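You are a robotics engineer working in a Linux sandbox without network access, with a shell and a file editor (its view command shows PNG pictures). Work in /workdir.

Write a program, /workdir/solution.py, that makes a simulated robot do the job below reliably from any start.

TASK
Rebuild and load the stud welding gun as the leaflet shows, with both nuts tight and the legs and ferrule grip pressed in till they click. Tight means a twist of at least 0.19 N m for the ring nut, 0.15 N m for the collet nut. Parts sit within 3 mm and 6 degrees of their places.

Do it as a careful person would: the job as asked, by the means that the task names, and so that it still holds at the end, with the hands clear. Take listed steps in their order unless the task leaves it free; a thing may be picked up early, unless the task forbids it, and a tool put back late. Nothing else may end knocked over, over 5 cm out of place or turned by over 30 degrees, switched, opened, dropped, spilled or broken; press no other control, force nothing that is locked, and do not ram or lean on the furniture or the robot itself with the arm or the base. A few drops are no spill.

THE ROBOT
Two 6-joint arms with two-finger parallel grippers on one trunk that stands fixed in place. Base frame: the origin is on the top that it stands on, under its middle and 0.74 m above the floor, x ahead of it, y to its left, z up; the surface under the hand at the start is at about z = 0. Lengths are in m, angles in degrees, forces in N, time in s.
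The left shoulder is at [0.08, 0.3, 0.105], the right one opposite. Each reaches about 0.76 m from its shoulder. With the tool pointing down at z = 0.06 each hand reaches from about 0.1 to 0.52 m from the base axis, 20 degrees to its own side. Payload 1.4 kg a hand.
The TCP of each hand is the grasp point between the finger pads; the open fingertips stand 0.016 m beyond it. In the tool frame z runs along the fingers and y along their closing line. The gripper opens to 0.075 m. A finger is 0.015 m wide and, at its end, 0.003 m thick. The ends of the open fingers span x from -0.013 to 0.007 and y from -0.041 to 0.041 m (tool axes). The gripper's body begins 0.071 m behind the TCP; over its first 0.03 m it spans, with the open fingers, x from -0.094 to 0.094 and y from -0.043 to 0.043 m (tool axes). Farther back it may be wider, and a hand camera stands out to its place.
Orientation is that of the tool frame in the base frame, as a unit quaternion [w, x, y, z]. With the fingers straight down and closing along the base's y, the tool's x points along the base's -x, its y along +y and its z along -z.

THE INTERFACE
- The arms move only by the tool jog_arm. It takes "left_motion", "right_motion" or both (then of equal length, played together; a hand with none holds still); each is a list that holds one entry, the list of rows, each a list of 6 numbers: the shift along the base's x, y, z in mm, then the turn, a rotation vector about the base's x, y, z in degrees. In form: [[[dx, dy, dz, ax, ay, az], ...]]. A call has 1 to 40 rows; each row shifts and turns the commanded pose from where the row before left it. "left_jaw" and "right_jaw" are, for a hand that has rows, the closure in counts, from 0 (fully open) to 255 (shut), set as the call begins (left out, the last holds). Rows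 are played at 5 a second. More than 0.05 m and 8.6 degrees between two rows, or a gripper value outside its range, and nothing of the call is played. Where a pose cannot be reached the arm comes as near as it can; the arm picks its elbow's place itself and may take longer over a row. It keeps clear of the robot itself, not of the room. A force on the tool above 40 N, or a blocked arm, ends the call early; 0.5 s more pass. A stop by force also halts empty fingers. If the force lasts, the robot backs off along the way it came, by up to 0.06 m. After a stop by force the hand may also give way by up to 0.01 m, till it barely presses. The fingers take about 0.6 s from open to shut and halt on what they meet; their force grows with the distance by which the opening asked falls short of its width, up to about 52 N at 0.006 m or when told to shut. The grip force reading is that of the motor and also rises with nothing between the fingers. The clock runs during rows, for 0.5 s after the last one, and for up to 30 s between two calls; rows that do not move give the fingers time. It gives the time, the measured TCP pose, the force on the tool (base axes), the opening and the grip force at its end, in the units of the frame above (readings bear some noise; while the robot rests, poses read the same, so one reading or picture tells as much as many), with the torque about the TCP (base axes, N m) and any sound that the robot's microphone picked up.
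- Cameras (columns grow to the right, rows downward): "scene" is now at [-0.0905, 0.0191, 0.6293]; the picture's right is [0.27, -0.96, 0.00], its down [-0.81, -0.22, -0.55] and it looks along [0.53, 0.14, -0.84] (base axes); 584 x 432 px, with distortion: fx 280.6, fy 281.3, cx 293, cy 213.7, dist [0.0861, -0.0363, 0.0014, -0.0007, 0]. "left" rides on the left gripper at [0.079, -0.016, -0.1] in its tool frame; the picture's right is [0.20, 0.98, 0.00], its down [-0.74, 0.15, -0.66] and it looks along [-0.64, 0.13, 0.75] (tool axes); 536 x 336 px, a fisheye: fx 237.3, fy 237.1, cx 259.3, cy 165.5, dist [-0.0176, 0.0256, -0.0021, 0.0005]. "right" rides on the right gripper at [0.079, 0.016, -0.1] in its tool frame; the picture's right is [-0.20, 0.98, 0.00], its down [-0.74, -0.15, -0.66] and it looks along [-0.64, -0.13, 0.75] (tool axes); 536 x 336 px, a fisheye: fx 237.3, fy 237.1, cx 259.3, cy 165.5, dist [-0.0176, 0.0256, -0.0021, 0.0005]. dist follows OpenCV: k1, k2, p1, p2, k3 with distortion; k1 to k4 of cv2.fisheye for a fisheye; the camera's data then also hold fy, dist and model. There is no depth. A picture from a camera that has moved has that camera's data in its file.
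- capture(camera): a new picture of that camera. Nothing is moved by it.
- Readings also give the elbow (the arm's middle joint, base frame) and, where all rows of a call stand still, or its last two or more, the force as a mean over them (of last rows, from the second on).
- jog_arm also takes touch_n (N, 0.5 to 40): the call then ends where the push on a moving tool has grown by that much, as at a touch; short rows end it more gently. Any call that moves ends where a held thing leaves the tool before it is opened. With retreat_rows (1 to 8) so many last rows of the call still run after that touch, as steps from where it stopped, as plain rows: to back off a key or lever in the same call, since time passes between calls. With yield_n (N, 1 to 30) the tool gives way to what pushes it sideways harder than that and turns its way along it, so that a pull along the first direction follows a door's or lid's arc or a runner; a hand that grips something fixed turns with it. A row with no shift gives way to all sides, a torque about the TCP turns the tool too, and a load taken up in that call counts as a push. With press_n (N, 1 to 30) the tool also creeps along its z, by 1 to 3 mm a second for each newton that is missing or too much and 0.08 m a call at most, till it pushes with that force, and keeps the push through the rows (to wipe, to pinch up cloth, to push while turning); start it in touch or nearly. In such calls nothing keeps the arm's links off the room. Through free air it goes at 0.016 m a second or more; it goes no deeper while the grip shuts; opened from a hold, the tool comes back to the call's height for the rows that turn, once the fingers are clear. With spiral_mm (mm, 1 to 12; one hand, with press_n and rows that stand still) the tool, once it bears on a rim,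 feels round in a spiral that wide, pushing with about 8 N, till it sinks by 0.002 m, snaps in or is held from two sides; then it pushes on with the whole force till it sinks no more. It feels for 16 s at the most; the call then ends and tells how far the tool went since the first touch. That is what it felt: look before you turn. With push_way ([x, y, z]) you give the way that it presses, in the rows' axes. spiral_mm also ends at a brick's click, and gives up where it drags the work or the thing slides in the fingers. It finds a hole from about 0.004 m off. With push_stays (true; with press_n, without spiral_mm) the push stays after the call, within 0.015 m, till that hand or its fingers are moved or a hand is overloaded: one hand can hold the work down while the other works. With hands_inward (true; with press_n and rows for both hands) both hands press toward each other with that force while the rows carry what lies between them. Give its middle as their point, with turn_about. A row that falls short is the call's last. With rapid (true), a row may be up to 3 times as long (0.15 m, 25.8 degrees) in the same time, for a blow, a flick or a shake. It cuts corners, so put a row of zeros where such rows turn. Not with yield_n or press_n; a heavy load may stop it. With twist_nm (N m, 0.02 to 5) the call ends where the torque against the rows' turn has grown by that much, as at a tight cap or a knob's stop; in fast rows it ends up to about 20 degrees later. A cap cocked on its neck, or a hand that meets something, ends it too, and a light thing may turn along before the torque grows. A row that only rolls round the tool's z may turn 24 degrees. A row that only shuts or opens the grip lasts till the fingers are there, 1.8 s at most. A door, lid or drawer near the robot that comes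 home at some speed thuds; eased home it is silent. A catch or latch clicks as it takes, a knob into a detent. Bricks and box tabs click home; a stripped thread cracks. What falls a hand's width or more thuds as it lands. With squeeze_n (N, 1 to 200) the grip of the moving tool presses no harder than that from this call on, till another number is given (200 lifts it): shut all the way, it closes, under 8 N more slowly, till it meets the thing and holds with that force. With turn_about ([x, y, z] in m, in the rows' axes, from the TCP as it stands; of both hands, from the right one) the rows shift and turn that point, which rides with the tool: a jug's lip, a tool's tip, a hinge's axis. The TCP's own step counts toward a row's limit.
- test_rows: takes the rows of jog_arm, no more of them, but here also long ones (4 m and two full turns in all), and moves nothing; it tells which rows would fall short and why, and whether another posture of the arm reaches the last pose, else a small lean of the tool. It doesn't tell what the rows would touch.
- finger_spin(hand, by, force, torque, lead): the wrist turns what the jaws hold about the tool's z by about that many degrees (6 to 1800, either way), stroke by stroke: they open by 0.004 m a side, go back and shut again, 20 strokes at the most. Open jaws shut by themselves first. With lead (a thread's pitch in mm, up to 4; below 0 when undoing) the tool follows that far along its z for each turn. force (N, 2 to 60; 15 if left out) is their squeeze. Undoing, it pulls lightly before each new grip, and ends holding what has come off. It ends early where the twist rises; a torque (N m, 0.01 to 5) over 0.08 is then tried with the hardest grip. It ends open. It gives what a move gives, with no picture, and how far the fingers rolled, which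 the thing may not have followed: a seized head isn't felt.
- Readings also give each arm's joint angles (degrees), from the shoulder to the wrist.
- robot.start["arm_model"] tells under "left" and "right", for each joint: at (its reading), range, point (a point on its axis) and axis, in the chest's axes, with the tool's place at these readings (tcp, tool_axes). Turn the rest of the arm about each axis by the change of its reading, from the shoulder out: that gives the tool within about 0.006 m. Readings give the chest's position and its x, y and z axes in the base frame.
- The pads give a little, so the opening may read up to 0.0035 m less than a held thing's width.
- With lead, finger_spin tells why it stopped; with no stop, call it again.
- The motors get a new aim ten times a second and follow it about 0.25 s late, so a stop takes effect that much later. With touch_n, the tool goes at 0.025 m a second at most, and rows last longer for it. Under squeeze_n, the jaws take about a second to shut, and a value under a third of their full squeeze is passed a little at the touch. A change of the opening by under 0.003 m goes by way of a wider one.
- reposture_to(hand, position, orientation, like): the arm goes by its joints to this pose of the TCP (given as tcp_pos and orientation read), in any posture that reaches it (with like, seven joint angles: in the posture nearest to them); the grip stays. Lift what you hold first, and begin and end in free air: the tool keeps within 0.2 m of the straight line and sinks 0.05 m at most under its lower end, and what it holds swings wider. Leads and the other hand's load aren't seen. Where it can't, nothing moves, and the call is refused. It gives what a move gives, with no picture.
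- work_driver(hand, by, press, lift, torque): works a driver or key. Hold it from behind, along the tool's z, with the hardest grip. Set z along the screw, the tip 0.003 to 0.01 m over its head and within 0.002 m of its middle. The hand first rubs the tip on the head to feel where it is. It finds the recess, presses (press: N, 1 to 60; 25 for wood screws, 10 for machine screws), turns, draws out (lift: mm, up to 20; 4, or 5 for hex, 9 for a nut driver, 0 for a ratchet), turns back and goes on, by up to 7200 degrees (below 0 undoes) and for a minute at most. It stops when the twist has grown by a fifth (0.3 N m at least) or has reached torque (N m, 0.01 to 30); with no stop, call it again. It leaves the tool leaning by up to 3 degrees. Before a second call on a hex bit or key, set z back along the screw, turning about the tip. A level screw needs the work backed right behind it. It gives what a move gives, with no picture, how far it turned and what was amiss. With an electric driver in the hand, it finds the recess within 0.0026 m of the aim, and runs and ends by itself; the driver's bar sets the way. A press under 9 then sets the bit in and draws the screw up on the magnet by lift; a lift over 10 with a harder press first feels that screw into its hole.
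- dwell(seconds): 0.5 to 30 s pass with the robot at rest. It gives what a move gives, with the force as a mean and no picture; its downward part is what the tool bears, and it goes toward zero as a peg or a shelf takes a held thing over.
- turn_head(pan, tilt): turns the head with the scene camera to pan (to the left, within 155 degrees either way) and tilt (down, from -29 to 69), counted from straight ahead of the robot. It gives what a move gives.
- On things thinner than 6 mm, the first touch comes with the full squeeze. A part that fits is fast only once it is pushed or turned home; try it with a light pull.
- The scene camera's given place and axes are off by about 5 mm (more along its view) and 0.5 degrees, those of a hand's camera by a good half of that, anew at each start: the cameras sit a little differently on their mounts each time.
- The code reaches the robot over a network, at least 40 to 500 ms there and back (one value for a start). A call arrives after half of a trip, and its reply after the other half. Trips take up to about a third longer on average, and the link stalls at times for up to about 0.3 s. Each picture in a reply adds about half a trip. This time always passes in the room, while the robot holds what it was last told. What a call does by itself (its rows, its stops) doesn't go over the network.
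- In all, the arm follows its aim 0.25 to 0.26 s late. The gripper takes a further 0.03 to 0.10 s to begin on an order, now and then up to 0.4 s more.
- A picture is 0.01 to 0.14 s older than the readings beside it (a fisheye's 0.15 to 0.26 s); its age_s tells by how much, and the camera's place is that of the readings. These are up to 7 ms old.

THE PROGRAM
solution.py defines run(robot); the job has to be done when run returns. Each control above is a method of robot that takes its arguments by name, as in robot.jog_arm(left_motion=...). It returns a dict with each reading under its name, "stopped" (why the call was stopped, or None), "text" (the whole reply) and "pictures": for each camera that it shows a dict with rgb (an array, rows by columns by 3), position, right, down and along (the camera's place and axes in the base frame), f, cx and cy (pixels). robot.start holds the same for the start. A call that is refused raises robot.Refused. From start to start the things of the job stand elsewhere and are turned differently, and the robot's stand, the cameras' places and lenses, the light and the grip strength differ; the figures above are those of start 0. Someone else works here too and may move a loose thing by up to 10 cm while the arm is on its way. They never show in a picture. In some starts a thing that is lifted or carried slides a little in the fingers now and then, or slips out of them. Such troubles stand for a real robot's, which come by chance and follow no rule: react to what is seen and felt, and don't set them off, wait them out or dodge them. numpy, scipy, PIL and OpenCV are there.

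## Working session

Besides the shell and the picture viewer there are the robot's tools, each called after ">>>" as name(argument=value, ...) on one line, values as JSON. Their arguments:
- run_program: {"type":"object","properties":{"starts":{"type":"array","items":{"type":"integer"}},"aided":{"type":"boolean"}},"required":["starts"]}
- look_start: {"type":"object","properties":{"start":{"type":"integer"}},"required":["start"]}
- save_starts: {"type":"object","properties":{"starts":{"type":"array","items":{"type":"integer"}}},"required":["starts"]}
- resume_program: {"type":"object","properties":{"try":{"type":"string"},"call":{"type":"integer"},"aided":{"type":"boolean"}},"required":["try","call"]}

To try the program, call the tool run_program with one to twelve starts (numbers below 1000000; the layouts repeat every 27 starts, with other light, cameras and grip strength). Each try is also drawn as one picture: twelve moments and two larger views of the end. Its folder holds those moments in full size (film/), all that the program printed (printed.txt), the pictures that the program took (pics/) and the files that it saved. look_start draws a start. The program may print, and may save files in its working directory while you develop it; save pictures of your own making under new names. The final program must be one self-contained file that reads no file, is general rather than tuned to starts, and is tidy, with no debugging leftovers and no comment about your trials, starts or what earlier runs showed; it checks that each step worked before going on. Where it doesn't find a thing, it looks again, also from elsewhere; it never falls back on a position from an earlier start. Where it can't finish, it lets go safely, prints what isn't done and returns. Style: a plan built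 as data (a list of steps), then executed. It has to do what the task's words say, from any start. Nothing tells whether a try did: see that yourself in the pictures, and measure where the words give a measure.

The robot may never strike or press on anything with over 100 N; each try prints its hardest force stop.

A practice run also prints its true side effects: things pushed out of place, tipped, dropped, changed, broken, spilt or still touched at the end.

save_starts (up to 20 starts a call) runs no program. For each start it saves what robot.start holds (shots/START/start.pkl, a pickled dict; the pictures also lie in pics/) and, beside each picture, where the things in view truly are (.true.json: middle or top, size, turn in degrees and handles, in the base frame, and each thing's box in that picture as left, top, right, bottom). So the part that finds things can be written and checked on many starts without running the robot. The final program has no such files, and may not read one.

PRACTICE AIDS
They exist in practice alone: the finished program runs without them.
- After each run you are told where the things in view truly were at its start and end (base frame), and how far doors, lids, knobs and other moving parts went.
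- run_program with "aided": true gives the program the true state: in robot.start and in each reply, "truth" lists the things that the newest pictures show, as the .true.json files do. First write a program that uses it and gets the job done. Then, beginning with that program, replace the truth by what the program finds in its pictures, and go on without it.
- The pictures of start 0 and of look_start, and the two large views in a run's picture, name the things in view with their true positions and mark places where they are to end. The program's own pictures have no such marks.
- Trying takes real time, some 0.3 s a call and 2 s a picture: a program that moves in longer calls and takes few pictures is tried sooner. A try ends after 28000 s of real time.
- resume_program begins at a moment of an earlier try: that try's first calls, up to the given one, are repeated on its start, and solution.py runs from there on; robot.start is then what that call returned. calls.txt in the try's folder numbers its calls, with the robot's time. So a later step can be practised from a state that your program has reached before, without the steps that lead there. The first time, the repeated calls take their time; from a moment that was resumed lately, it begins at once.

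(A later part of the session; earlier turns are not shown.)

```bash
cd /workdir; python3 -c "
import json,glob,cv2,numpy as np,pickle
ims=[]
for s in range(36):
    d=pickle.load(open(f'shots/{s}/start.pkl','rb'))
    ims.append(d['pictures']['scene']['rgb'][:,:,::-1])
    T=json.load(open(f'shots/{s}/pics/000_scene.true.json'))['things']
    print(s,d['pictures']['scene']['f'],d['left_tcp_pos'],d['right_tcp_pos'],' '.join('%s(%.2f,%.2f)'%(t['name'].replace(' ','')[-7:],t['centre'][0],t['centre'][1]) for t in T), T[-1]['yaw'])
for k in range(1,4):
  cv2.imwrite(f'tmp/m{k}.png',np.vstack([np.hstack(ims[9*k+r*3:9*k+r*3+3]) for r in range(3)]))
"
```

```text
0 280.6 [0.3976, 0.2951, 0.1225] [0.3971, -0.2955, 0.1261] espring(0.27,0.30) npiston(0.20,0.47) bellows(0.45,0.30) dcollet(0.17,0.17) eldstud(0.33,-0.10) otplate(0.36,0.03) ferrule(0.18,-0.14) ringnut(0.32,0.48) lletnut(0.42,0.23) gunleg(0.33,-0.14) gunleg(0.33,-0.20) ulegrip(0.41,-0.08) leaflet(0.59,0.43) -87.0
1 277.2 [0.3982, 0.295, 0.1177] [0.3964, -0.2962, 0.1245] espring(0.35,0.20) npiston(0.43,0.29) bellows(0.24,0.34) dcollet(0.42,0.12) eldstud(0.38,-0.24) otplate(0.15,-0.07) ferrule(0.52,-0.23) ringnut(0.16,0.15) lletnut(0.22,0.18) gunleg(0.38,-0.29) gunleg(0.38,-0.34) ulegrip(0.29,-0.10) leaflet(0.61,0.31) -76.0
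2 254.6 [0.3058, 0.2961, 0.12] [0.3977, -0.2951, 0.1237] espring(0.21,0.13) npiston(0.52,0.09) bellows(0.24,-0.08) dcollet(0.34,0.09) eldstud(0.38,-0.24) otplate(0.29,-0.20) ferrule(0.42,-0.17) ringnut(0.25,0.26) lletnut(0.15,0.23) gunleg(0.38,-0.29) gunleg(0.38,-0.34) ulegrip(0.36,-0.46) leaflet(0.48,0.38) -102.0
3 236.9 [0.3933, 0.2932, 0.1302] [0.388, -0.2207, 0.1191] espring(0.46,0.04) npiston(0.59,0.36) bellows(0.55,0.32) dcollet(0.28,-0.13) eldstud(0.24,-0.02) otplate(0.21,0.31) ferrule(0.27,-0.09) ringnut(0.36,0.45) lletnut(0.51,0.38) gunleg(0.20,-0.05) gunleg(0.17,-0.09) ulegrip(0.37,0.29) leaflet(0.77,0.20) -154.0
4 234.1 [0.3987, 0.2917, 0.1295] [0.3872, -0.2209, 0.1194] espring(0.29,0.10) npiston(0.55,0.46) bellows(0.50,0.34) dcollet(0.15,0.04) eldstud(0.24,-0.02) otplate(0.21,0.21) ferrule(0.38,-0.12) ringnut(0.28,0.40) lletnut(0.29,0.30) gunleg(0.20,-0.05) gunleg(0.17,-0.09) ulegrip(0.37,0.04) leaflet(0.78,0.26) -134.0
5 234.0 [0.3981, 0.2921, 0.1322] [0.3885, -0.2204, 0.1188] espring(0.51,0.18) npiston(0.56,0.28) bellows(0.50,0.27) dcollet(0.11,0.14) eldstud(0.24,-0.02) otplate(0.38,-0.14) ferrule(0.22,0.09) ringnut(0.19,0.30) lletnut(0.36,0.50) gunleg(0.20,-0.05) gunleg(0.17,-0.09) ulegrip(0.38,0.04) leaflet(0.73,0.18) -132.0
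6 243.3 [0.3924, 0.2955, 0.1183] [0.3961, -0.2955, 0.124] espring(0.35,0.27) npiston(0.31,0.28) bellows(0.19,0.17) dcollet(0.25,-0.12) eldstud(0.38,-0.14) otplate(0.48,-0.18) ferrule(0.33,-0.25) ringnut(0.17,0.04) lletnut(0.25,0.24) gunleg(0.38,-0.20) gunleg(0.38,-0.24) ulegrip(0.26,-0.07) leaflet(0.61,0.31) -98.0
7 247.7 [0.3976, 0.2955, 0.117] [0.3961, -0.295, 0.124] espring(0.45,0.29) npiston(0.37,0.31) bellows(0.35,0.23) dcollet(0.29,-0.11) eldstud(0.38,-0.14) otplate(0.19,0.20) ferrule(0.23,0.08) ringnut(0.24,-0.03) lletnut(0.24,0.35) gunleg(0.38,-0.20) gunleg(0.38,-0.24) ulegrip(0.49,-0.18) leaflet(0.62,0.33) -96.0
8 255.3 [0.3983, 0.2946, 0.1166] [0.3973, -0.2957, 0.1239] espring(0.37,-0.06) npiston(0.39,0.24) bellows(0.25,0.16) dcollet(0.28,-0.33) eldstud(0.38,-0.20) otplate(0.21,-0.09) ferrule(0.49,-0.25) ringnut(0.13,0.03) lletnut(0.46,0.19) gunleg(0.38,-0.24) gunleg(0.38,-0.29) ulegrip(0.47,-0.14) leaflet(0.64,0.34) -83.0
9 246.9 [0.3052, 0.2962, 0.1254] [0.397, -0.2954, 0.1193] espring(0.13,0.13) npiston(0.27,0.24) bellows(0.23,0.42) dcollet(0.44,0.12) eldstud(0.33,-0.10) otplate(0.16,0.00) ferrule(0.08,-0.13) ringnut(0.19,0.29) lletnut(0.28,0.36) gunleg(0.33,-0.14) gunleg(0.33,-0.20) ulegrip(0.42,0.05) leaflet(0.48,0.53) -92.0
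10 293.8 [0.3974, 0.2952, 0.1088] [0.3972, -0.2948, 0.1239] espring(0.23,0.10) npiston(0.40,0.23) bellows(0.41,0.27) dcollet(0.19,0.02) eldstud(0.38,-0.14) otplate(0.15,-0.22) ferrule(0.23,-0.07) ringnut(0.51,0.02) lletnut(0.23,0.02) gunleg(0.38,-0.20) gunleg(0.38,-0.24) ulegrip(0.46,-0.21) leaflet(0.62,0.42) -98.0
11 237.9 [0.3968, 0.2952, 0.1065] [0.3987, -0.2945, 0.1215] espring(0.14,0.06) npiston(0.28,0.26) bellows(0.20,0.34) dcollet(0.43,0.14) eldstud(0.33,-0.14) otplate(0.18,-0.37) ferrule(0.15,0.01) ringnut(0.27,-0.03) lletnut(0.28,0.46) gunleg(0.33,-0.20) gunleg(0.33,-0.24) ulegrip(0.26,-0.16) leaflet(0.58,0.41) -90.0
12 277.9 [0.3964, 0.2953, 0.1131] [0.3971, -0.2951, 0.1189] espring(0.17,0.06) npiston(0.35,0.34) bellows(0.34,0.43) dcollet(0.43,0.10) eldstud(0.38,-0.10) otplate(0.29,-0.24) ferrule(0.29,0.03) ringnut(0.24,0.47) lletnut(0.19,0.13) gunleg(0.38,-0.14) gunleg(0.38,-0.20) ulegrip(0.52,0.08) leaflet(0.64,0.48) -98.0
13 230.0 [0.397, 0.2952, 0.1123] [0.3968, -0.2954, 0.1188] espring(0.45,0.07) npiston(0.34,0.41) bellows(0.29,0.35) dcollet(0.44,-0.02) eldstud(0.38,-0.10) otplate(0.25,-0.12) ferrule(0.30,0.01) ringnut(0.40,0.30) lletnut(0.18,0.15) gunleg(0.38,-0.14) gunleg(0.38,-0.20) ulegrip(0.21,0.04) leaflet(0.64,0.47) -98.0
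14 240.4 [0.3972, 0.2947, 0.1164] [0.3976, -0.2954, 0.1228] espring(0.15,0.12) npiston(0.23,0.31) bellows(0.33,0.26) dcollet(0.33,-0.12) eldstud(0.38,-0.14) otplate(0.23,-0.09) ferrule(0.18,-0.02) ringnut(0.24,0.25) lletnut(0.23,0.47) gunleg(0.38,-0.20) gunleg(0.38,-0.24) ulegrip(0.30,-0.35) leaflet(0.56,0.39) -75.0
15 255.7 [0.3968, 0.2952, 0.1134] [0.3969, -0.2952, 0.119] espring(0.37,0.22) bellows(0.15,0.51) dcollet(0.26,0.00) eldstud(0.33,-0.10) otplate(0.43,0.05) ferrule(0.26,-0.18) ringnut(0.31,0.38) lletnut(0.30,0.56) gunleg(0.33,-0.14) gunleg(0.33,-0.20) ulegrip(0.19,0.25) leaflet(0.57,0.45) -78.0
16 289.4 [0.3972, 0.2948, 0.113] [0.3963, -0.2955, 0.1198] espring(0.23,0.23) npiston(0.07,-0.14) bellows(0.36,-0.07) dcollet(0.34,-0.25) eldstud(0.33,-0.40) otplate(0.06,-0.47) ferrule(0.12,-0.22) ringnut(0.29,-0.01) lletnut(0.16,-0.15) gunleg(0.33,-0.45) gunleg(0.33,-0.49) ulegrip(0.39,-0.55) leaflet(0.52,0.10) -91.0
17 271.8 [0.3984, 0.2955, 0.1178] [0.3952, -0.2957, 0.1247] espring(0.26,-0.25) npiston(0.33,0.29) bellows(0.48,0.26) dcollet(0.42,-0.14) eldstud(0.38,-0.24) otplate(0.20,0.11) ferrule(0.36,-0.43) ringnut(0.38,0.18) lletnut(0.43,0.07) gunleg(0.38,-0.29) gunleg(0.38,-0.34) ulegrip(0.54,-0.08) leaflet(0.63,0.31) -86.0
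18 284.0 [0.3965, 0.2955, 0.1168] [0.3968, -0.2954, 0.1238] espring(0.27,0.48) npiston(0.18,0.21) bellows(0.36,0.27) dcollet(0.21,-0.09) eldstud(0.38,-0.14) otplate(0.50,-0.11) ferrule(0.32,-0.29) ringnut(0.47,0.16) lletnut(0.36,0.39) gunleg(0.38,-0.20) gunleg(0.38,-0.24) ulegrip(0.22,0.08) leaflet(0.62,0.38) -86.0
19 277.2 [0.3967, 0.2952, 0.1179] [0.3986, -0.2951, 0.1235] espring(0.45,0.04) npiston(0.43,0.26) bellows(0.16,0.22) dcollet(0.29,-0.26) eldstud(0.38,-0.14) otplate(0.18,-0.09) ferrule(0.24,-0.31) ringnut(0.28,0.27) lletnut(0.33,0.40) gunleg(0.38,-0.20) gunleg(0.38,-0.24) ulegrip(0.28,-0.08) leaflet(0.61,0.33) -99.0
20 229.1 [0.3055, 0.2956, 0.1254] [0.3976, -0.2948, 0.1242] espring(0.45,0.14) npiston(0.15,0.25) bellows(0.13,0.43) dcollet(0.15,-0.12) eldstud(0.38,-0.14) otplate(0.31,-0.38) ferrule(0.42,-0.02) ringnut(0.23,0.40) lletnut(0.34,0.33) gunleg(0.38,-0.20) gunleg(0.38,-0.24) ulegrip(0.18,-0.27) leaflet(0.51,0.40) -99.0
21 262.6 [0.3845, 0.2222, 0.1456] [0.3976, -0.2955, 0.1191] espring(0.23,-0.12) npiston(0.14,0.10) bellows(0.11,0.17) dcollet(0.48,-0.27) eldstud(0.44,-0.12) otplate(0.30,-0.28) ferrule(0.34,0.07) ringnut(0.21,0.24) lletnut(0.08,0.04) gunleg(0.48,-0.15) gunleg(0.51,-0.19) ulegrip(0.21,-0.17) leaflet(0.27,0.42) -42.0
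22 232.6 [0.3974, 0.295, 0.1178] [0.3973, -0.2954, 0.124] espring(0.20,0.37) npiston(0.34,0.34) bellows(0.21,0.17) dcollet(0.32,-0.30) eldstud(0.38,-0.14) otplate(0.12,0.01) ferrule(0.20,-0.00) ringnut(0.49,-0.04) lletnut(0.28,0.30) gunleg(0.38,-0.20) gunleg(0.38,-0.24) ulegrip(0.26,-0.08) leaflet(0.64,0.44) -93.0
23 254.5 [0.3966, 0.2958, 0.1173] [0.3965, -0.2951, 0.1234] espring(0.22,0.12) npiston(0.40,0.47) bellows(0.26,0.34) dcollet(0.29,0.22) eldstud(0.38,-0.14) otplate(0.15,-0.12) ferrule(0.43,0.01) ringnut(0.20,0.36) lletnut(0.43,0.29) gunleg(0.38,-0.20) gunleg(0.38,-0.24) ulegrip(0.43,0.14) leaflet(0.60,0.43) -91.0
24 238.9 [0.3964, 0.2962, 0.1123] [0.3983, -0.2951, 0.1245] espring(0.16,0.47) npiston(0.10,0.09) bellows(0.30,0.23) dcollet(0.20,0.08) eldstud(0.33,-0.14) otplate(0.31,-0.03) ferrule(0.33,-0.32) ringnut(0.21,0.30) lletnut(0.43,0.13) gunleg(0.33,-0.20) gunleg(0.33,-0.24) ulegrip(0.23,-0.16) leaflet(0.56,0.38) -95.0
25 269.8 [0.3868, 0.2206, 0.1279] [0.3976, -0.2956, 0.1196] espring(0.18,0.03) npiston(0.33,0.17) bellows(0.34,0.43) dcollet(0.42,-0.21) eldstud(0.33,-0.20) otplate(0.18,-0.23) ferrule(0.00,-0.19) ringnut(0.39,0.09) lletnut(0.28,0.24) gunleg(0.33,-0.24) gunleg(0.33,-0.29) ulegrip(0.40,-0.02) leaflet(0.48,0.39) -91.0
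26 235.2 [0.3971, 0.2949, 0.1127] [0.3975, -0.2959, 0.1192] espring(0.18,0.07) npiston(0.24,0.17) bellows(0.42,-0.00) dcollet(0.39,-0.29) eldstud(0.33,-0.20) otplate(0.23,-0.14) ferrule(0.43,-0.28) ringnut(0.40,0.24) lletnut(0.13,0.11) gunleg(0.33,-0.24) gunleg(0.33,-0.29) ulegrip(0.14,-0.02) leaflet(0.58,0.33) -97.0
27 249.7 [0.3977, 0.2954, 0.1222] [0.3972, -0.2953, 0.1264] espring(0.27,0.30) npiston(0.20,0.47) bellows(0.45,0.30) dcollet(0.17,0.17) eldstud(0.33,-0.10) otplate(0.36,0.03) ferrule(0.18,-0.14) ringnut(0.32,0.48) lletnut(0.42,0.23) gunleg(0.33,-0.14) gunleg(0.33,-0.20) ulegrip(0.41,-0.08) leaflet(0.59,0.43) -87.0
28 232.2 [0.3981, 0.295, 0.1171] [0.3961, -0.2962, 0.124] espring(0.35,0.20) npiston(0.43,0.29) bellows(0.24,0.34) dcollet(0.42,0.12) eldstud(0.38,-0.24) otplate(0.15,-0.07) ferrule(0.52,-0.23) ringnut(0.16,0.15) lletnut(0.22,0.18) gunleg(0.38,-0.29) gunleg(0.38,-0.34) ulegrip(0.29,-0.10) leaflet(0.61,0.31) -76.0
29 247.6 [0.3055, 0.2963, 0.1199] [0.3978, -0.2952, 0.1236] espring(0.21,0.13) npiston(0.52,0.09) bellows(0.24,-0.08) dcollet(0.34,0.09) eldstud(0.38,-0.24) otplate(0.29,-0.20) ferrule(0.42,-0.17) ringnut(0.25,0.26) lletnut(0.15,0.23) gunleg(0.38,-0.29) gunleg(0.38,-0.34) ulegrip(0.36,-0.46) leaflet(0.48,0.38) -102.0
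30 271.2 [0.3932, 0.2932, 0.1303] [0.388, -0.2207, 0.1191] espring(0.46,0.04) npiston(0.59,0.36) bellows(0.55,0.32) dcollet(0.28,-0.13) eldstud(0.24,-0.02) otplate(0.21,0.31) ferrule(0.27,-0.09) ringnut(0.36,0.45) lletnut(0.51,0.38) gunleg(0.20,-0.05) gunleg(0.17,-0.09) ulegrip(0.37,0.29) leaflet(0.77,0.20) -154.0
31 241.6 [0.3987, 0.2917, 0.1294] [0.3873, -0.2207, 0.1192] espring(0.29,0.10) npiston(0.55,0.46) bellows(0.50,0.34) dcollet(0.15,0.04) eldstud(0.24,-0.02) otplate(0.21,0.21) ferrule(0.38,-0.12) ringnut(0.28,0.40) lletnut(0.29,0.30) gunleg(0.20,-0.05) gunleg(0.17,-0.09) ulegrip(0.37,0.04) leaflet(0.78,0.26) -134.0
32 289.6 [0.3982, 0.2922, 0.1321] [0.3882, -0.2202, 0.119] espring(0.51,0.18) npiston(0.56,0.28) bellows(0.50,0.27) dcollet(0.11,0.14) eldstud(0.24,-0.02) otplate(0.38,-0.14) ferrule(0.22,0.09) ringnut(0.19,0.30) lletnut(0.36,0.50) gunleg(0.20,-0.05) gunleg(0.17,-0.09) ulegrip(0.38,0.04) leaflet(0.73,0.18) -132.0
33 230.8 [0.3926, 0.2953, 0.1182] [0.396, -0.2954, 0.1237] espring(0.35,0.27) npiston(0.31,0.28) bellows(0.19,0.17) dcollet(0.25,-0.12) eldstud(0.38,-0.14) otplate(0.48,-0.18) ferrule(0.33,-0.25) ringnut(0.17,0.04) lletnut(0.25,0.24) gunleg(0.38,-0.20) gunleg(0.38,-0.24) ulegrip(0.26,-0.07) leaflet(0.61,0.31) -98.0
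34 229.9 [0.3979, 0.2956, 0.1173] [0.3962, -0.295, 0.1242] espring(0.45,0.29) npiston(0.37,0.31) bellows(0.35,0.23) dcollet(0.29,-0.11) eldstud(0.38,-0.14) otplate(0.19,0.20) ferrule(0.23,0.08) ringnut(0.24,-0.03) lletnut(0.24,0.35) gunleg(0.38,-0.20) gunleg(0.38,-0.24) ulegrip(0.49,-0.18) leaflet(0.62,0.33) -96.0
35 267.6 [0.3982, 0.2948, 0.1169] [0.3975, -0.296, 0.124] espring(0.37,-0.06) npiston(0.39,0.24) bellows(0.25,0.16) dcollet(0.28,-0.33) eldstud(0.38,-0.20) otplate(0.21,-0.09) ferrule(0.49,-0.25) ringnut(0.13,0.03) lletnut(0.46,0.19) gunleg(0.38,-0.24) gunleg(0.38,-0.29) ulegrip(0.47,-0.14) leaflet(0.64,0.34) -83.0
```

View /workdir/tmp/m1.png

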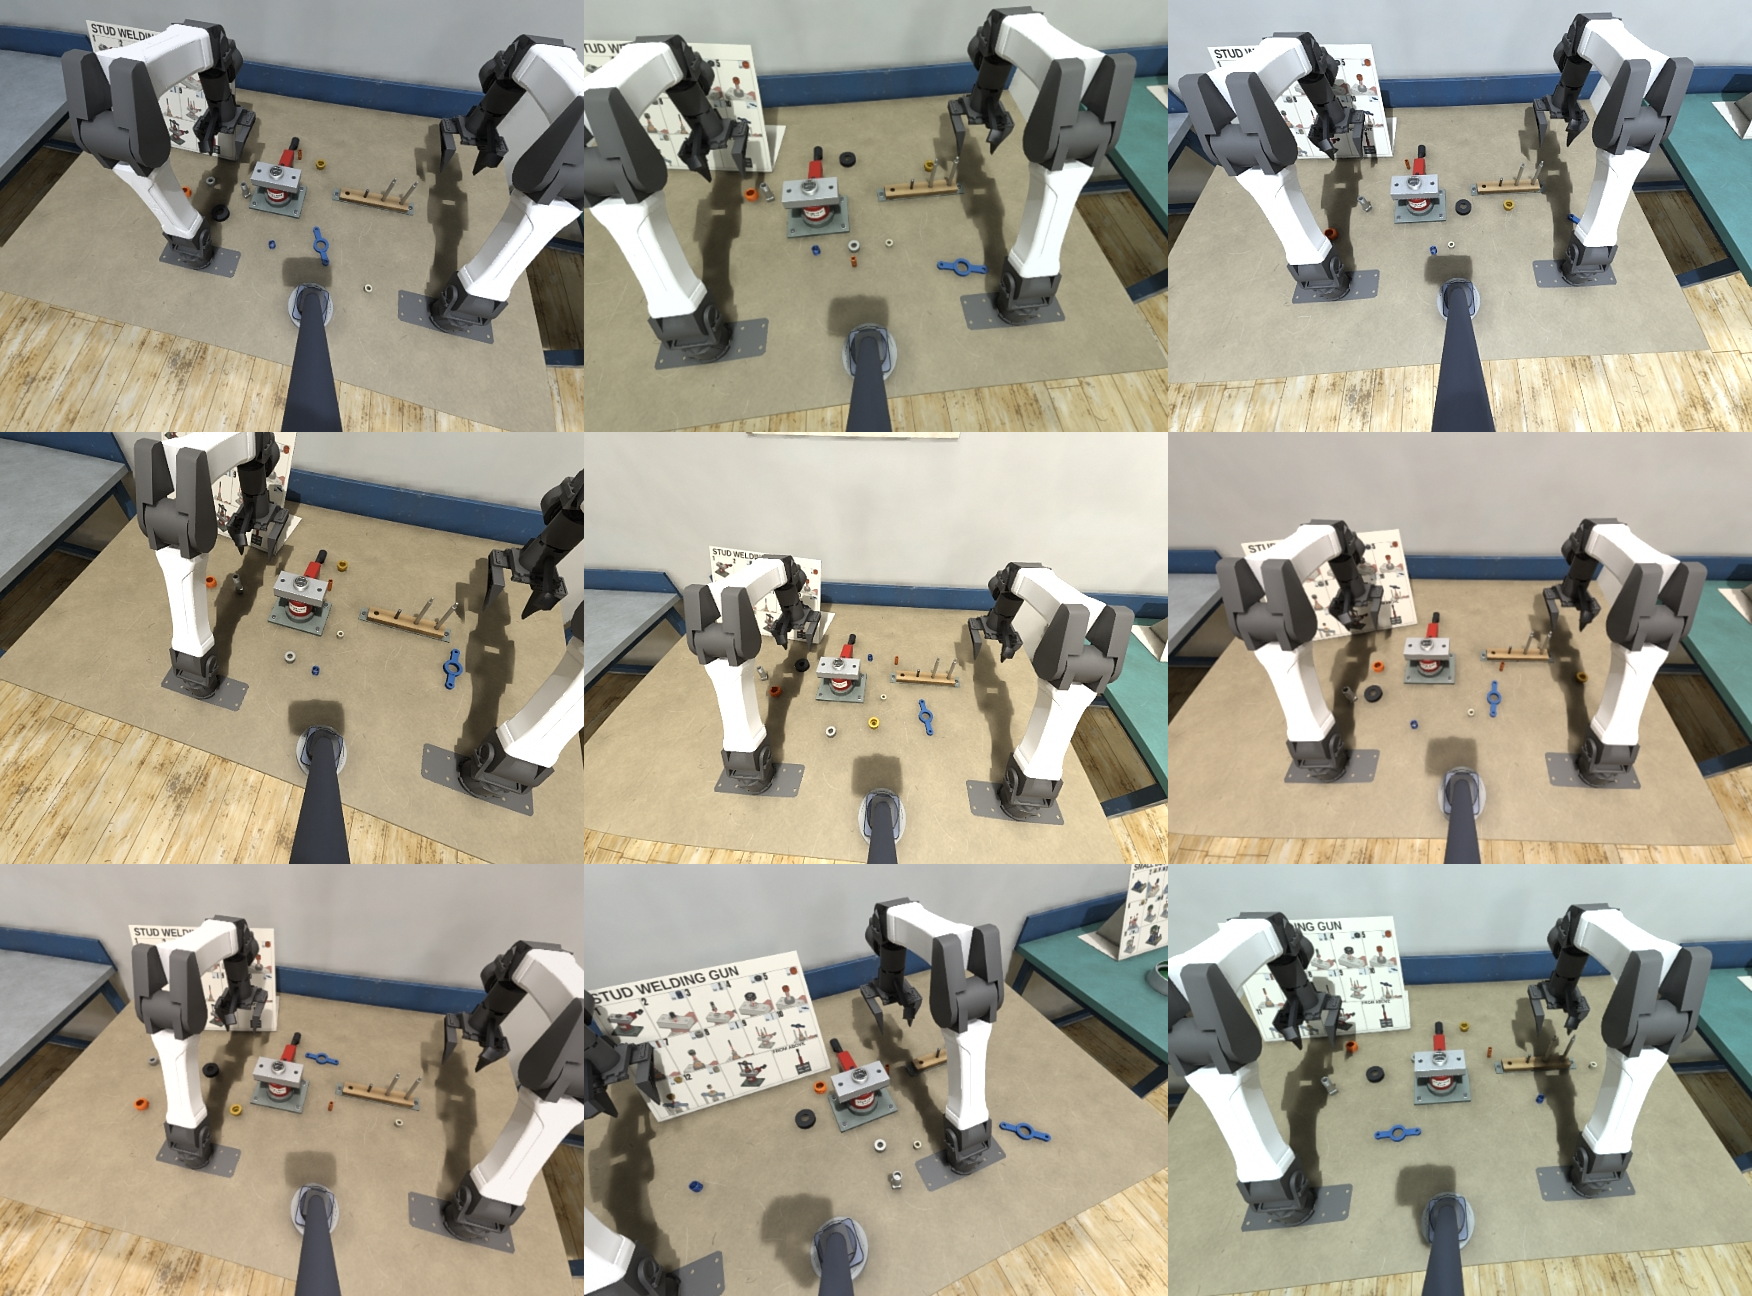

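View /workdir/tmp/m2.png

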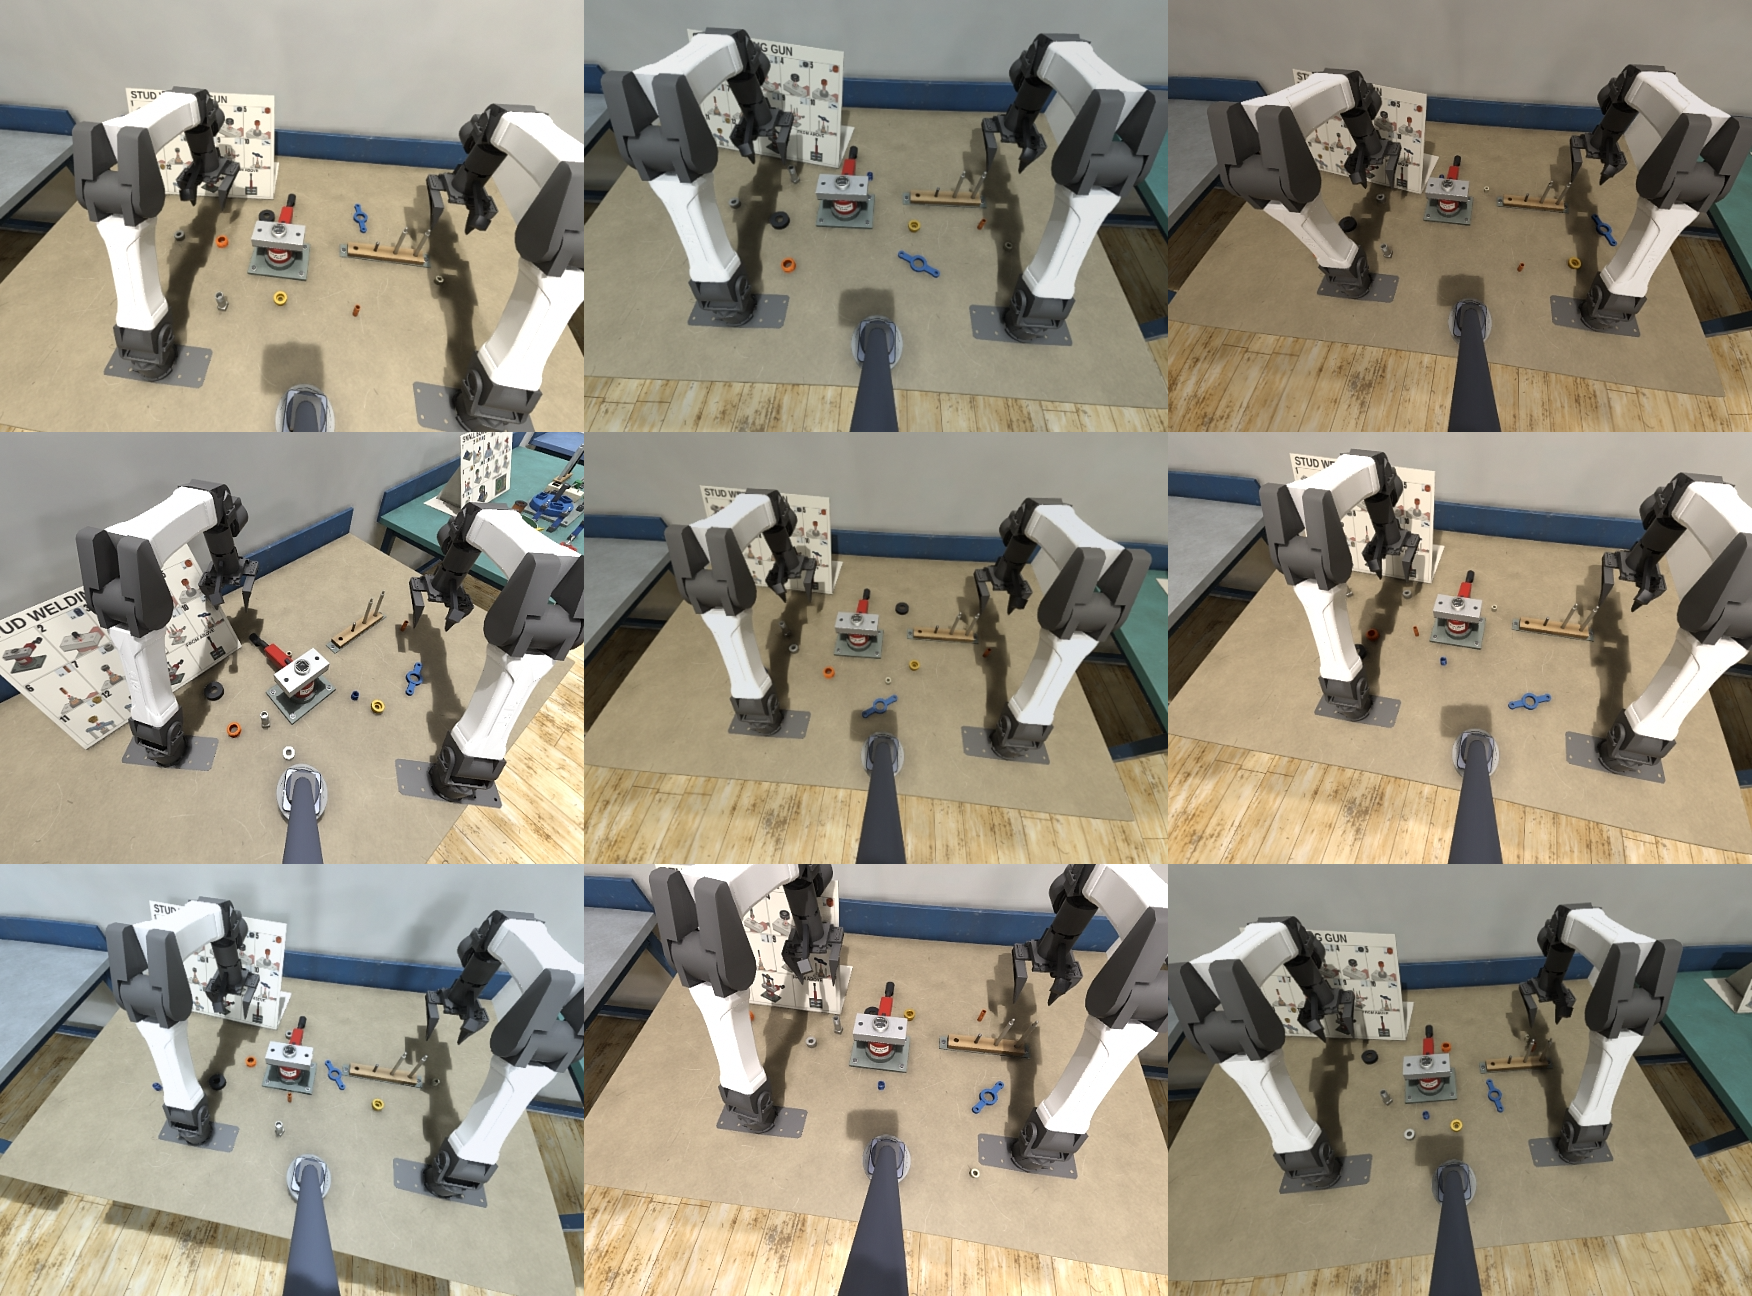

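```bash
cd /workdir; cat > lib0.py <<'EOF'
import numpy as np, cv2, pickle, os
from scipy.spatial.transform import Rotation as Rot
def qR(q): return Rot.from_quat([q[1],q[2],q[3],q[0]]).as_matrix()
def Rq(R):
    q=Rot.from_matrix(R).as_quat(); return [float(q[3]),float(q[0]),float(q[1]),float(q[2])]
def rv(v): return Rot.from_rotvec(np.radians(v)).as_matrix()
DOWN=np.diag([-1.,1,-1])
def down(yaw=0,pitch=0): return rv([0,0,yaw])@rv([0,-pitch,0])@DOWN
class Arm:
    def __init__(s,robot,side):
        s.r=robot;s.side=side;s.last=robot.start
        s.cp=s.p.copy();s.cR=s.R.copy()
    @property
    def p(s): return np.array(s.last[s.side+'_tcp_pos'])
    @property
    def R(s): return qR(s.last[s.side+'_orientation'])
    def rows(s,p,R,step=30,ast=7):
        d=(np.array(p)-s.cp)*1000; w=np.degrees(Rot.from_matrix(R@s.cR.T).as_rotvec())
        n=int(max(1,np.ceil(np.linalg.norm(d)/step),np.ceil(np.linalg.norm(w)/ast)))
        return [[*map(float,d/n),*map(float,w/n)]]*n
    def go(s,p,R=None,jaw=None,step=30,ast=7,pad=0,**kw):
        R=s.cR if R is None else R
        rows=s.rows(p,R,step,ast)+[[0.]*6]*pad
        if jaw is not None: kw[s.side+'_jaw']=int(jaw)
        while rows:
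            s.last=s.r.jog_arm(**{s.side+'_motion':[rows[:40]]},**kw); rows=rows[40:]
        s.cp=np.array(p,float);s.cR=R
        print(s.side,'cmd',s.cp.round(4),'err',((s.p-s.cp)*1000).round(1),np.degrees(Rot.from_matrix(s.R@s.cR.T).as_rotvec()).round(1),'F',s.last[s.side+'_force'],s.last['stopped'],'t',s.last['time_s'],list(s.last['pictures']))
        return s.last
EOF
cat > solution.py <<'EOF'
import sys,os
sys.path.insert(0,'/workdir')
print(os.getcwd(), os.listdir('.'))
EOF
cat lib0.py >> solution.py
cat >> solution.py <<'EOF'
def run(robot):
    print(robot.start.get('truth'))
    print([a for a in dir(robot) if not a.startswith('_')])
    L=Arm(robot,'left');R=Arm(robot,'right')
    r=L.go([0.33,0.295,0.25],down(0,0))
    print(r['text']); print({k:v for k,v in r.items() if k not in('text','pictures')})
    for y in (0.22,0.10,-0.02):
      for z in (0.25,0.17):
        L.go([0.41,y,z],down(0,25),pad=2)
        r=robot.capture(camera='left')
    print(r['text']); print(r.keys())
    L.go([0.33,0.1,0.25],down(0,20),pad=2)
    robot.capture(camera='left')
    robot.capture(camera='scene')
EOF
```

```text
(no output)
```

>>> run_program(starts=[16], aided=true)

```text
start 16: the program ran to its end; ended at 16 s after 16 calls; force stops 1, the hardest at 40 N; side effects: none; picture: runs/004_start16/film.png
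truly, at the start (base frame, m): plunge spring middle [0.228, 0.234, 0.011], turned 93.0 degrees; gun piston middle [0.068, -0.144, 0.029], turned -18.0 degrees; dust bellows middle [0.365, -0.066, 0.011], turned 15.0 degrees; stud collet middle [0.343, -0.248, 0.019], turned -88.0 degrees; long weld stud middle [0.33, -0.395, 0.029], turned -90.0 degrees; foot plate middle [0.06, -0.472, 0.006], turned 49.0 degrees; ceramic ferrule middle [0.124, -0.224, 0.008], turned 75.0 degrees; ring nut middle [0.292, -0.008, 0.008], turned -87.0 degrees; collet nut middle [0.156, -0.146, 0.008], turned 90.0 degrees; gun leg middle [0.33, -0.445, 0.063], turned -90.0 degrees; gun leg middle [0.33, -0.495, 0.063], turned -90.0 degrees; ferrule grip middle [0.392, -0.553, 0.01], turned -39.0 degrees; leaflet middle [0.518, 0.097, 0.133], turned -91.0 degrees
truly, at the end (base frame, m): plunge spring middle [0.228, 0.234, 0.011], turned 93.0 degrees; gun piston middle [0.068, -0.144, 0.029], turned -18.0 degrees; dust bellows middle [0.365, -0.066, 0.011], turned 15.0 degrees; stud collet middle [0.343, -0.248, 0.019], turned -88.0 degrees; long weld stud middle [0.33, -0.395, 0.029], turned -90.0 degrees; foot plate middle [0.06, -0.472, 0.006], turned 49.0 degrees; ceramic ferrule middle [0.124, -0.224, 0.008], turned 75.0 degrees; ring nut middle [0.292, -0.008, 0.008], turned -87.0 degrees; collet nut middle [0.156, -0.146, 0.008], turned 90.0 degrees; gun leg middle [0.33, -0.445, 0.063], turned -90.0 degrees; gun leg middle [0.33, -0.495, 0.063], turned -90.0 degrees; ferrule grip middle [0.392, -0.553, 0.01], turned -39.0 degrees; leaflet middle [0.521, 0.096, 0.133], turned -91.0 degrees
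: [0.0, 0.058]}, {'name': 'dust bellows', 'centre': [0.365, -0.066, 0.011], 'size': [0.03, 0.029, 0.021], 'yaw': 15.0, 'tilt': 0, 'foot_top_z': [0.0, 0.021]}, {'name': 'stud collet', 'centre': [0.343, -0.248, 0.019], 'size': [0.012, 0.012, 0.038], 'yaw': -88.0, 'tilt': 0, 'foot_top_z': [0.0, 0.038]}, {'name': 'long weld stud', 'centre': [0.33, -0.395, 0.029], 'size': [0.008, 0.008, 0.05], 'yaw': -90.0, 'tilt': 0, 'foot_top_z': [0.004, 0.055]}, {'name': 'foot plate', 'centre': [0.06, -0.472, 0.006], 'size': [0.11, 0.04, 0.011], 'yaw': 49.0, 'tilt': 0, 'foot_top_z': [0.0, 0.011]}, {'name': 'ceramic ferrule', 'centre': [0.124, -0.224, 0.008], 'size': [0.017, 0.016, 0.016], 'yaw': 75.0, 'tilt': 0, 'foot_top_z': [0.0, 0.016]}, {'name': 'ring nut', 'centre': [0.292, -0.008, 0.008], 'size': [0.048, 0.048, 0.016], 'yaw': -87.0, 'tilt': 0, 'foot_top_z': [0.0, 0.016]}, {'name': 'collet nut', 'centre': [0.156, -0.146, 0.008], 'size': [0.027, 0.026, 0.016], 'yaw': 90.0, 'tilt': 0, 'foot_top_z': [0.0, 0.016]}, {'name': 'gun leg', 'centre': [0.33, -0.445, 0.063], 'size': [0.01, 0.01, 0.118], 'yaw': -90.0, 'tilt': 0, 'foot_top_z': [0.004, 0.122]}, {'name': 'gun leg', 'centre': [0.33, -0.495, 0.063], 'size': [0.01, 0.01, 0.118], 'yaw': -90.0, 'tilt': 0, 'foot_top_z': [0.004, 0.122]}, {'name': 'ferrule grip', 'centre': [0.392, -0.553, 0.01], 'size': [0.031, 0.029, 0.02], 'yaw': -39.0, 'tilt': 0, 'foot_top_z': [0.0, 0.02]}, {'name': 'leaflet', 'centre': [0.518, 0.097, 0.133], 'size': [0.42, 0.193, 0.265], 'yaw': -91.0, 'tilt': 0, 'foot_top_z': [0.0, 0.265]}]}
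left cmd [0.41 0.22 0.25] err [ 41.6   1.9 -93.5] [-0.4  1.3 -0.2] F [2.5, 0.2, 2.0] None t 3.1 []
left cmd [0.41 0.22 0.17] err [ 41.8   1.  -86.4] [-0.2  0.5 -0.2] F [1.7, 0.5, 1.6] None t 5.0 []
left cmd [0.41 0.1  0.25] err [ 39.9   2.2 -86.9] [-0.7  0.3 -0.4] F [-1.9, 1.8, -2.3] None t 7.4 []
left cmd [0.41 0.1  0.17] err [ 39.5   0.9 -87.7] [-0.4  0.9 -0.3] F [1.6, -1.4, 3.4] None t 9.2 []
left cmd [ 0.41 -0.02  0.25] err [ 42.1  12.5 -90.6] [-1.3 -0.3 -0.4] F [-0.5, 1.1, 0.4] None t 11.1 []
left cmd [ 0.41 -0.02  0.17] err [ 40.6  12.7 -80.8] [ 0.6  1.9 -0.5] F [-1.2, 1.1, -1.1] stopped in row 4 (left hand): the force on the tool passed its limit at 40 N (the readings are from after the stop); the commanded pose is now the measured one t 12.7 []
taken
dict_keys(['stopped', 'text', 'taken', 'truth', 'pictures'])
left cmd [0.33 0.1  0.25] err [ 44.3   9.  -80.7] [ 0.6  1.4 -0.5] F [1.1, -1.2, -0.2] None t 15.2 []
```

```bash
cd /workdir/runs/004_start16; ls -R . | head -80; cut -c1-700 printed.txt; cat calls.txt | cut -c1-300
```

```text
.:
calls.txt
film
film.png
pics
printed.txt
solution.py

./film:
00_0s.png
01_0s.png
02_5s.png
03_5s.png
04_5s.png
05_11s.png
06_11s.png
07_16s.png
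08_16s.png
09_16s.png
10_16s.png
11_16s.png

./pics:
000_left.json
000_left.png
000_right.json
000_right.png
000_scene.json
000_scene.png
003_left.json
003_left.png
006_left.json
006_left.png
008_left.json
008_left.png
010_left.json
010_left.png
013_left.json
013_left.png
015_left.json
015_left.png
017_left.json
017_left.png
018_scene.json
018_scene.png
/workdir/runs/004_start16 ['.link', 'solution.py', 'printed.txt', 'pics']
[{'name': 'plunge spring', 'centre': [0.228, 0.234, 0.011], 'size': [0.018, 0.018, 0.022], 'yaw': 93.0, 'tilt': 0, 'foot_top_z': [0.0, 0.022]}, {'name': 'gun piston', 'centre': [0.068, -0.144, 0.029], 'size': [0.02, 0.02, 0.058], 'yaw': -18.0, 'tilt': 0, 'foot_top_z': [0.0, 0.058]}, {'name': 'dust bellows', 'centre': [0.365, -0.066, 0.011], 'size': [0.03, 0.029, 0.021], 'yaw': 15.0, 'tilt': 0, 'foot_top_z': [0.0, 0.021]}, {'name': 'stud collet', 'centre': [0.343, -0.248, 0.019], 'size': [0.012, 0.012, 0.038], 'yaw': -88.0, 'tilt': 0, 'foot_top_z': [0.0, 0.038]}, {'name': 'long weld stud', 'centre': [0.33, -0.395, 0.029], 'size': [0.008, 0.008, 0.05], 'yaw': -90.0, 'tilt': 0, 'foot_top_z': [0
['Refused', 'start']
left cmd [0.33  0.295 0.25 ] err [ 45.3  -0.5 -95.1] [-0.5  1.1 -0.1] F [-0.5, 0.3, -1.2] None t 1.2 []
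time_s: 1.2
left_tcp_pos: [0.3753, 0.2945, 0.1549]
left_orientation: [-0.01, 0.001, 1.0, -0.004]
left_force: [-0.5, 0.3, -1.2]
left_ft_torque: [-0.03, -0.05, -0.01]
left_width: 0.075
left_grip_force: 0.1
left_joint angles: [0.7, 21.2, 0.0, 72.7, 87.2, 89.6, 0.5]
left_elbow: [0.1756, 0.2986, 0.3522]
left hand out of reach, approached as far as the arm can: row 3 (row 3: joint 4 at its end (1 is at the shoulder); short by 0.023 m and 0.0 degrees)
right_tcp_pos: [0.3963, -0.2953, 0.1198]
right_orientation: [-0.018, 0.0, 1.0, 0.003]
right_force: [-0.1, -0.4, -0.2]
right_ft_torque: [-0.01, -0.02, -0.02]
right_width: 0.0749
right_grip_force: 0.0
right_joint angles: [0.5, 26.3, 0.0, 73.7, 82.0, 89.6, 0.5]
right_elbow: [0.1974, -0.3005, 0.3406]
left joints allow a turn about the tool's z of: [120.0, -120.0]
chest position: [0.0001, -0.0002, 0.105]
chest axes: [[1.0, 0.0, 0.0], [0.0, 1.0, 0.0], [0.0, 0.0, 1.0]]
head pan, tilt: [-23.8, 52.7]
{'stopped': None, 'time_s': 1.2, 'left_tcp_pos': [0.3753, 0.2945, 0.1549], 'left_orientation': [-0.01, 0.001, 1.0, -0.004], 'left_force': [-0.5, 0.3, -1.2], 'left_ft_torque': [-0.03, -0.05, -0.01], 'left_width': 0.075, 'left_grip_force': 0.1, 'left_joint angles': [0.7, 21.2, 0.0, 72.7, 87.2, 89.6, 0.5], 'left_elbow': [0.1756, 0.2986, 0.3522], 'left hand out of reach, approached as far as the arm can': 'row 3 (row 3: joint 4 at its end (1 is at the shoulder); short by 0.023 m and 0.0 degrees)', 'right_tcp_pos': [0.3963, -0.2953, 0.1198], 'right_orientation': [-0.018, 0.0, 1.0, 0.003], 'right_force': [-0.1, -0.4, -0.2], 'right_ft_torque': [-0.01, -0.02, -0.02], 'right_width': 0.0749, 'right_gr
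left cmd [0.41 0.22 0.25] err [ 41.6   1.9 -93.5] [-0.4  1.3 -0.2] F [2.5, 0.2, 2.0] None t 3.1 []
left cmd [0.41 0.22 0.17] err [ 41.8   1.  -86.4] [-0.2  0.5 -0.2] F [1.7, 0.5, 1.6] None t 5.0 []
left cmd [0.41 0.1  0.25] err [ 39.9   2.2 -86.9] [-0.7  0.3 -0.4] F [-1.9, 1.8, -2.3] None t 7.4 []
left cmd [0.41 0.1  0.17] err [ 39.5   0.9 -87.7] [-0.4  0.9 -0.3] F [1.6, -1.4, 3.4] None t 9.2 []
left cmd [ 0.41 -0.02  0.25] err [ 42.1  12.5 -90.6] [-1.3 -0.3 -0.4] F [-0.5, 1.1, 0.4] None t 11.1 []
left cmd [ 0.41 -0.02  0.17] err [ 40.6  12.7 -80.8] [ 0.6  1.9 -0.5] F [-1.2, 1.1, -1.1] stopped in row 4 (left hand): the force on the tool passed its limit at 40 N (the readings are from after the stop); the commanded pose is now the measured one t 12.7 []
taken
dict_keys(['stopped', 'text', 'taken', 'truth', 'pictures'])
left cmd [0.33 0.1  0.25] err [ 44.3   9.  -80.7] [ 0.6  1.4 -0.5] F [1.1, -1.2, -0.2] None t 15.2 []
1 1.2 s jog_arm
2 3.1 s jog_arm
3 3.3 s capture
4 5.0 s jog_arm
5 5.2 s capture
6 7.4 s jog_arm
7 7.5 s capture
8 9.2 s jog_arm
9 9.4 s capture
10 11.1 s jog_arm
11 11.3 s capture
12 12.7 s jog_arm
13 12.9 s capture
14 15.2 s jog_arm
15 15.4 s capture
16 15.7 s capture
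```

View /workdir/runs/004_start16/film.png

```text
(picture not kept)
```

```bash
cd /workdir; python3 -c "
import cv2,numpy as np
fs=['003','006','008','010','013','017']
ims=[cv2.resize(cv2.imread(f'runs/004_start16/pics/{f}_left.png')[::-1,::-1],None,fx=1.6,fy=1.6,interpolation=cv2.INTER_CUBIC) for f in fs]
cv2.imwrite('tmp/a.png',np.vstack([np.hstack(ims[r*2:r*2+2]) for r in range(3)]))
"
```

```text
(no output)
```

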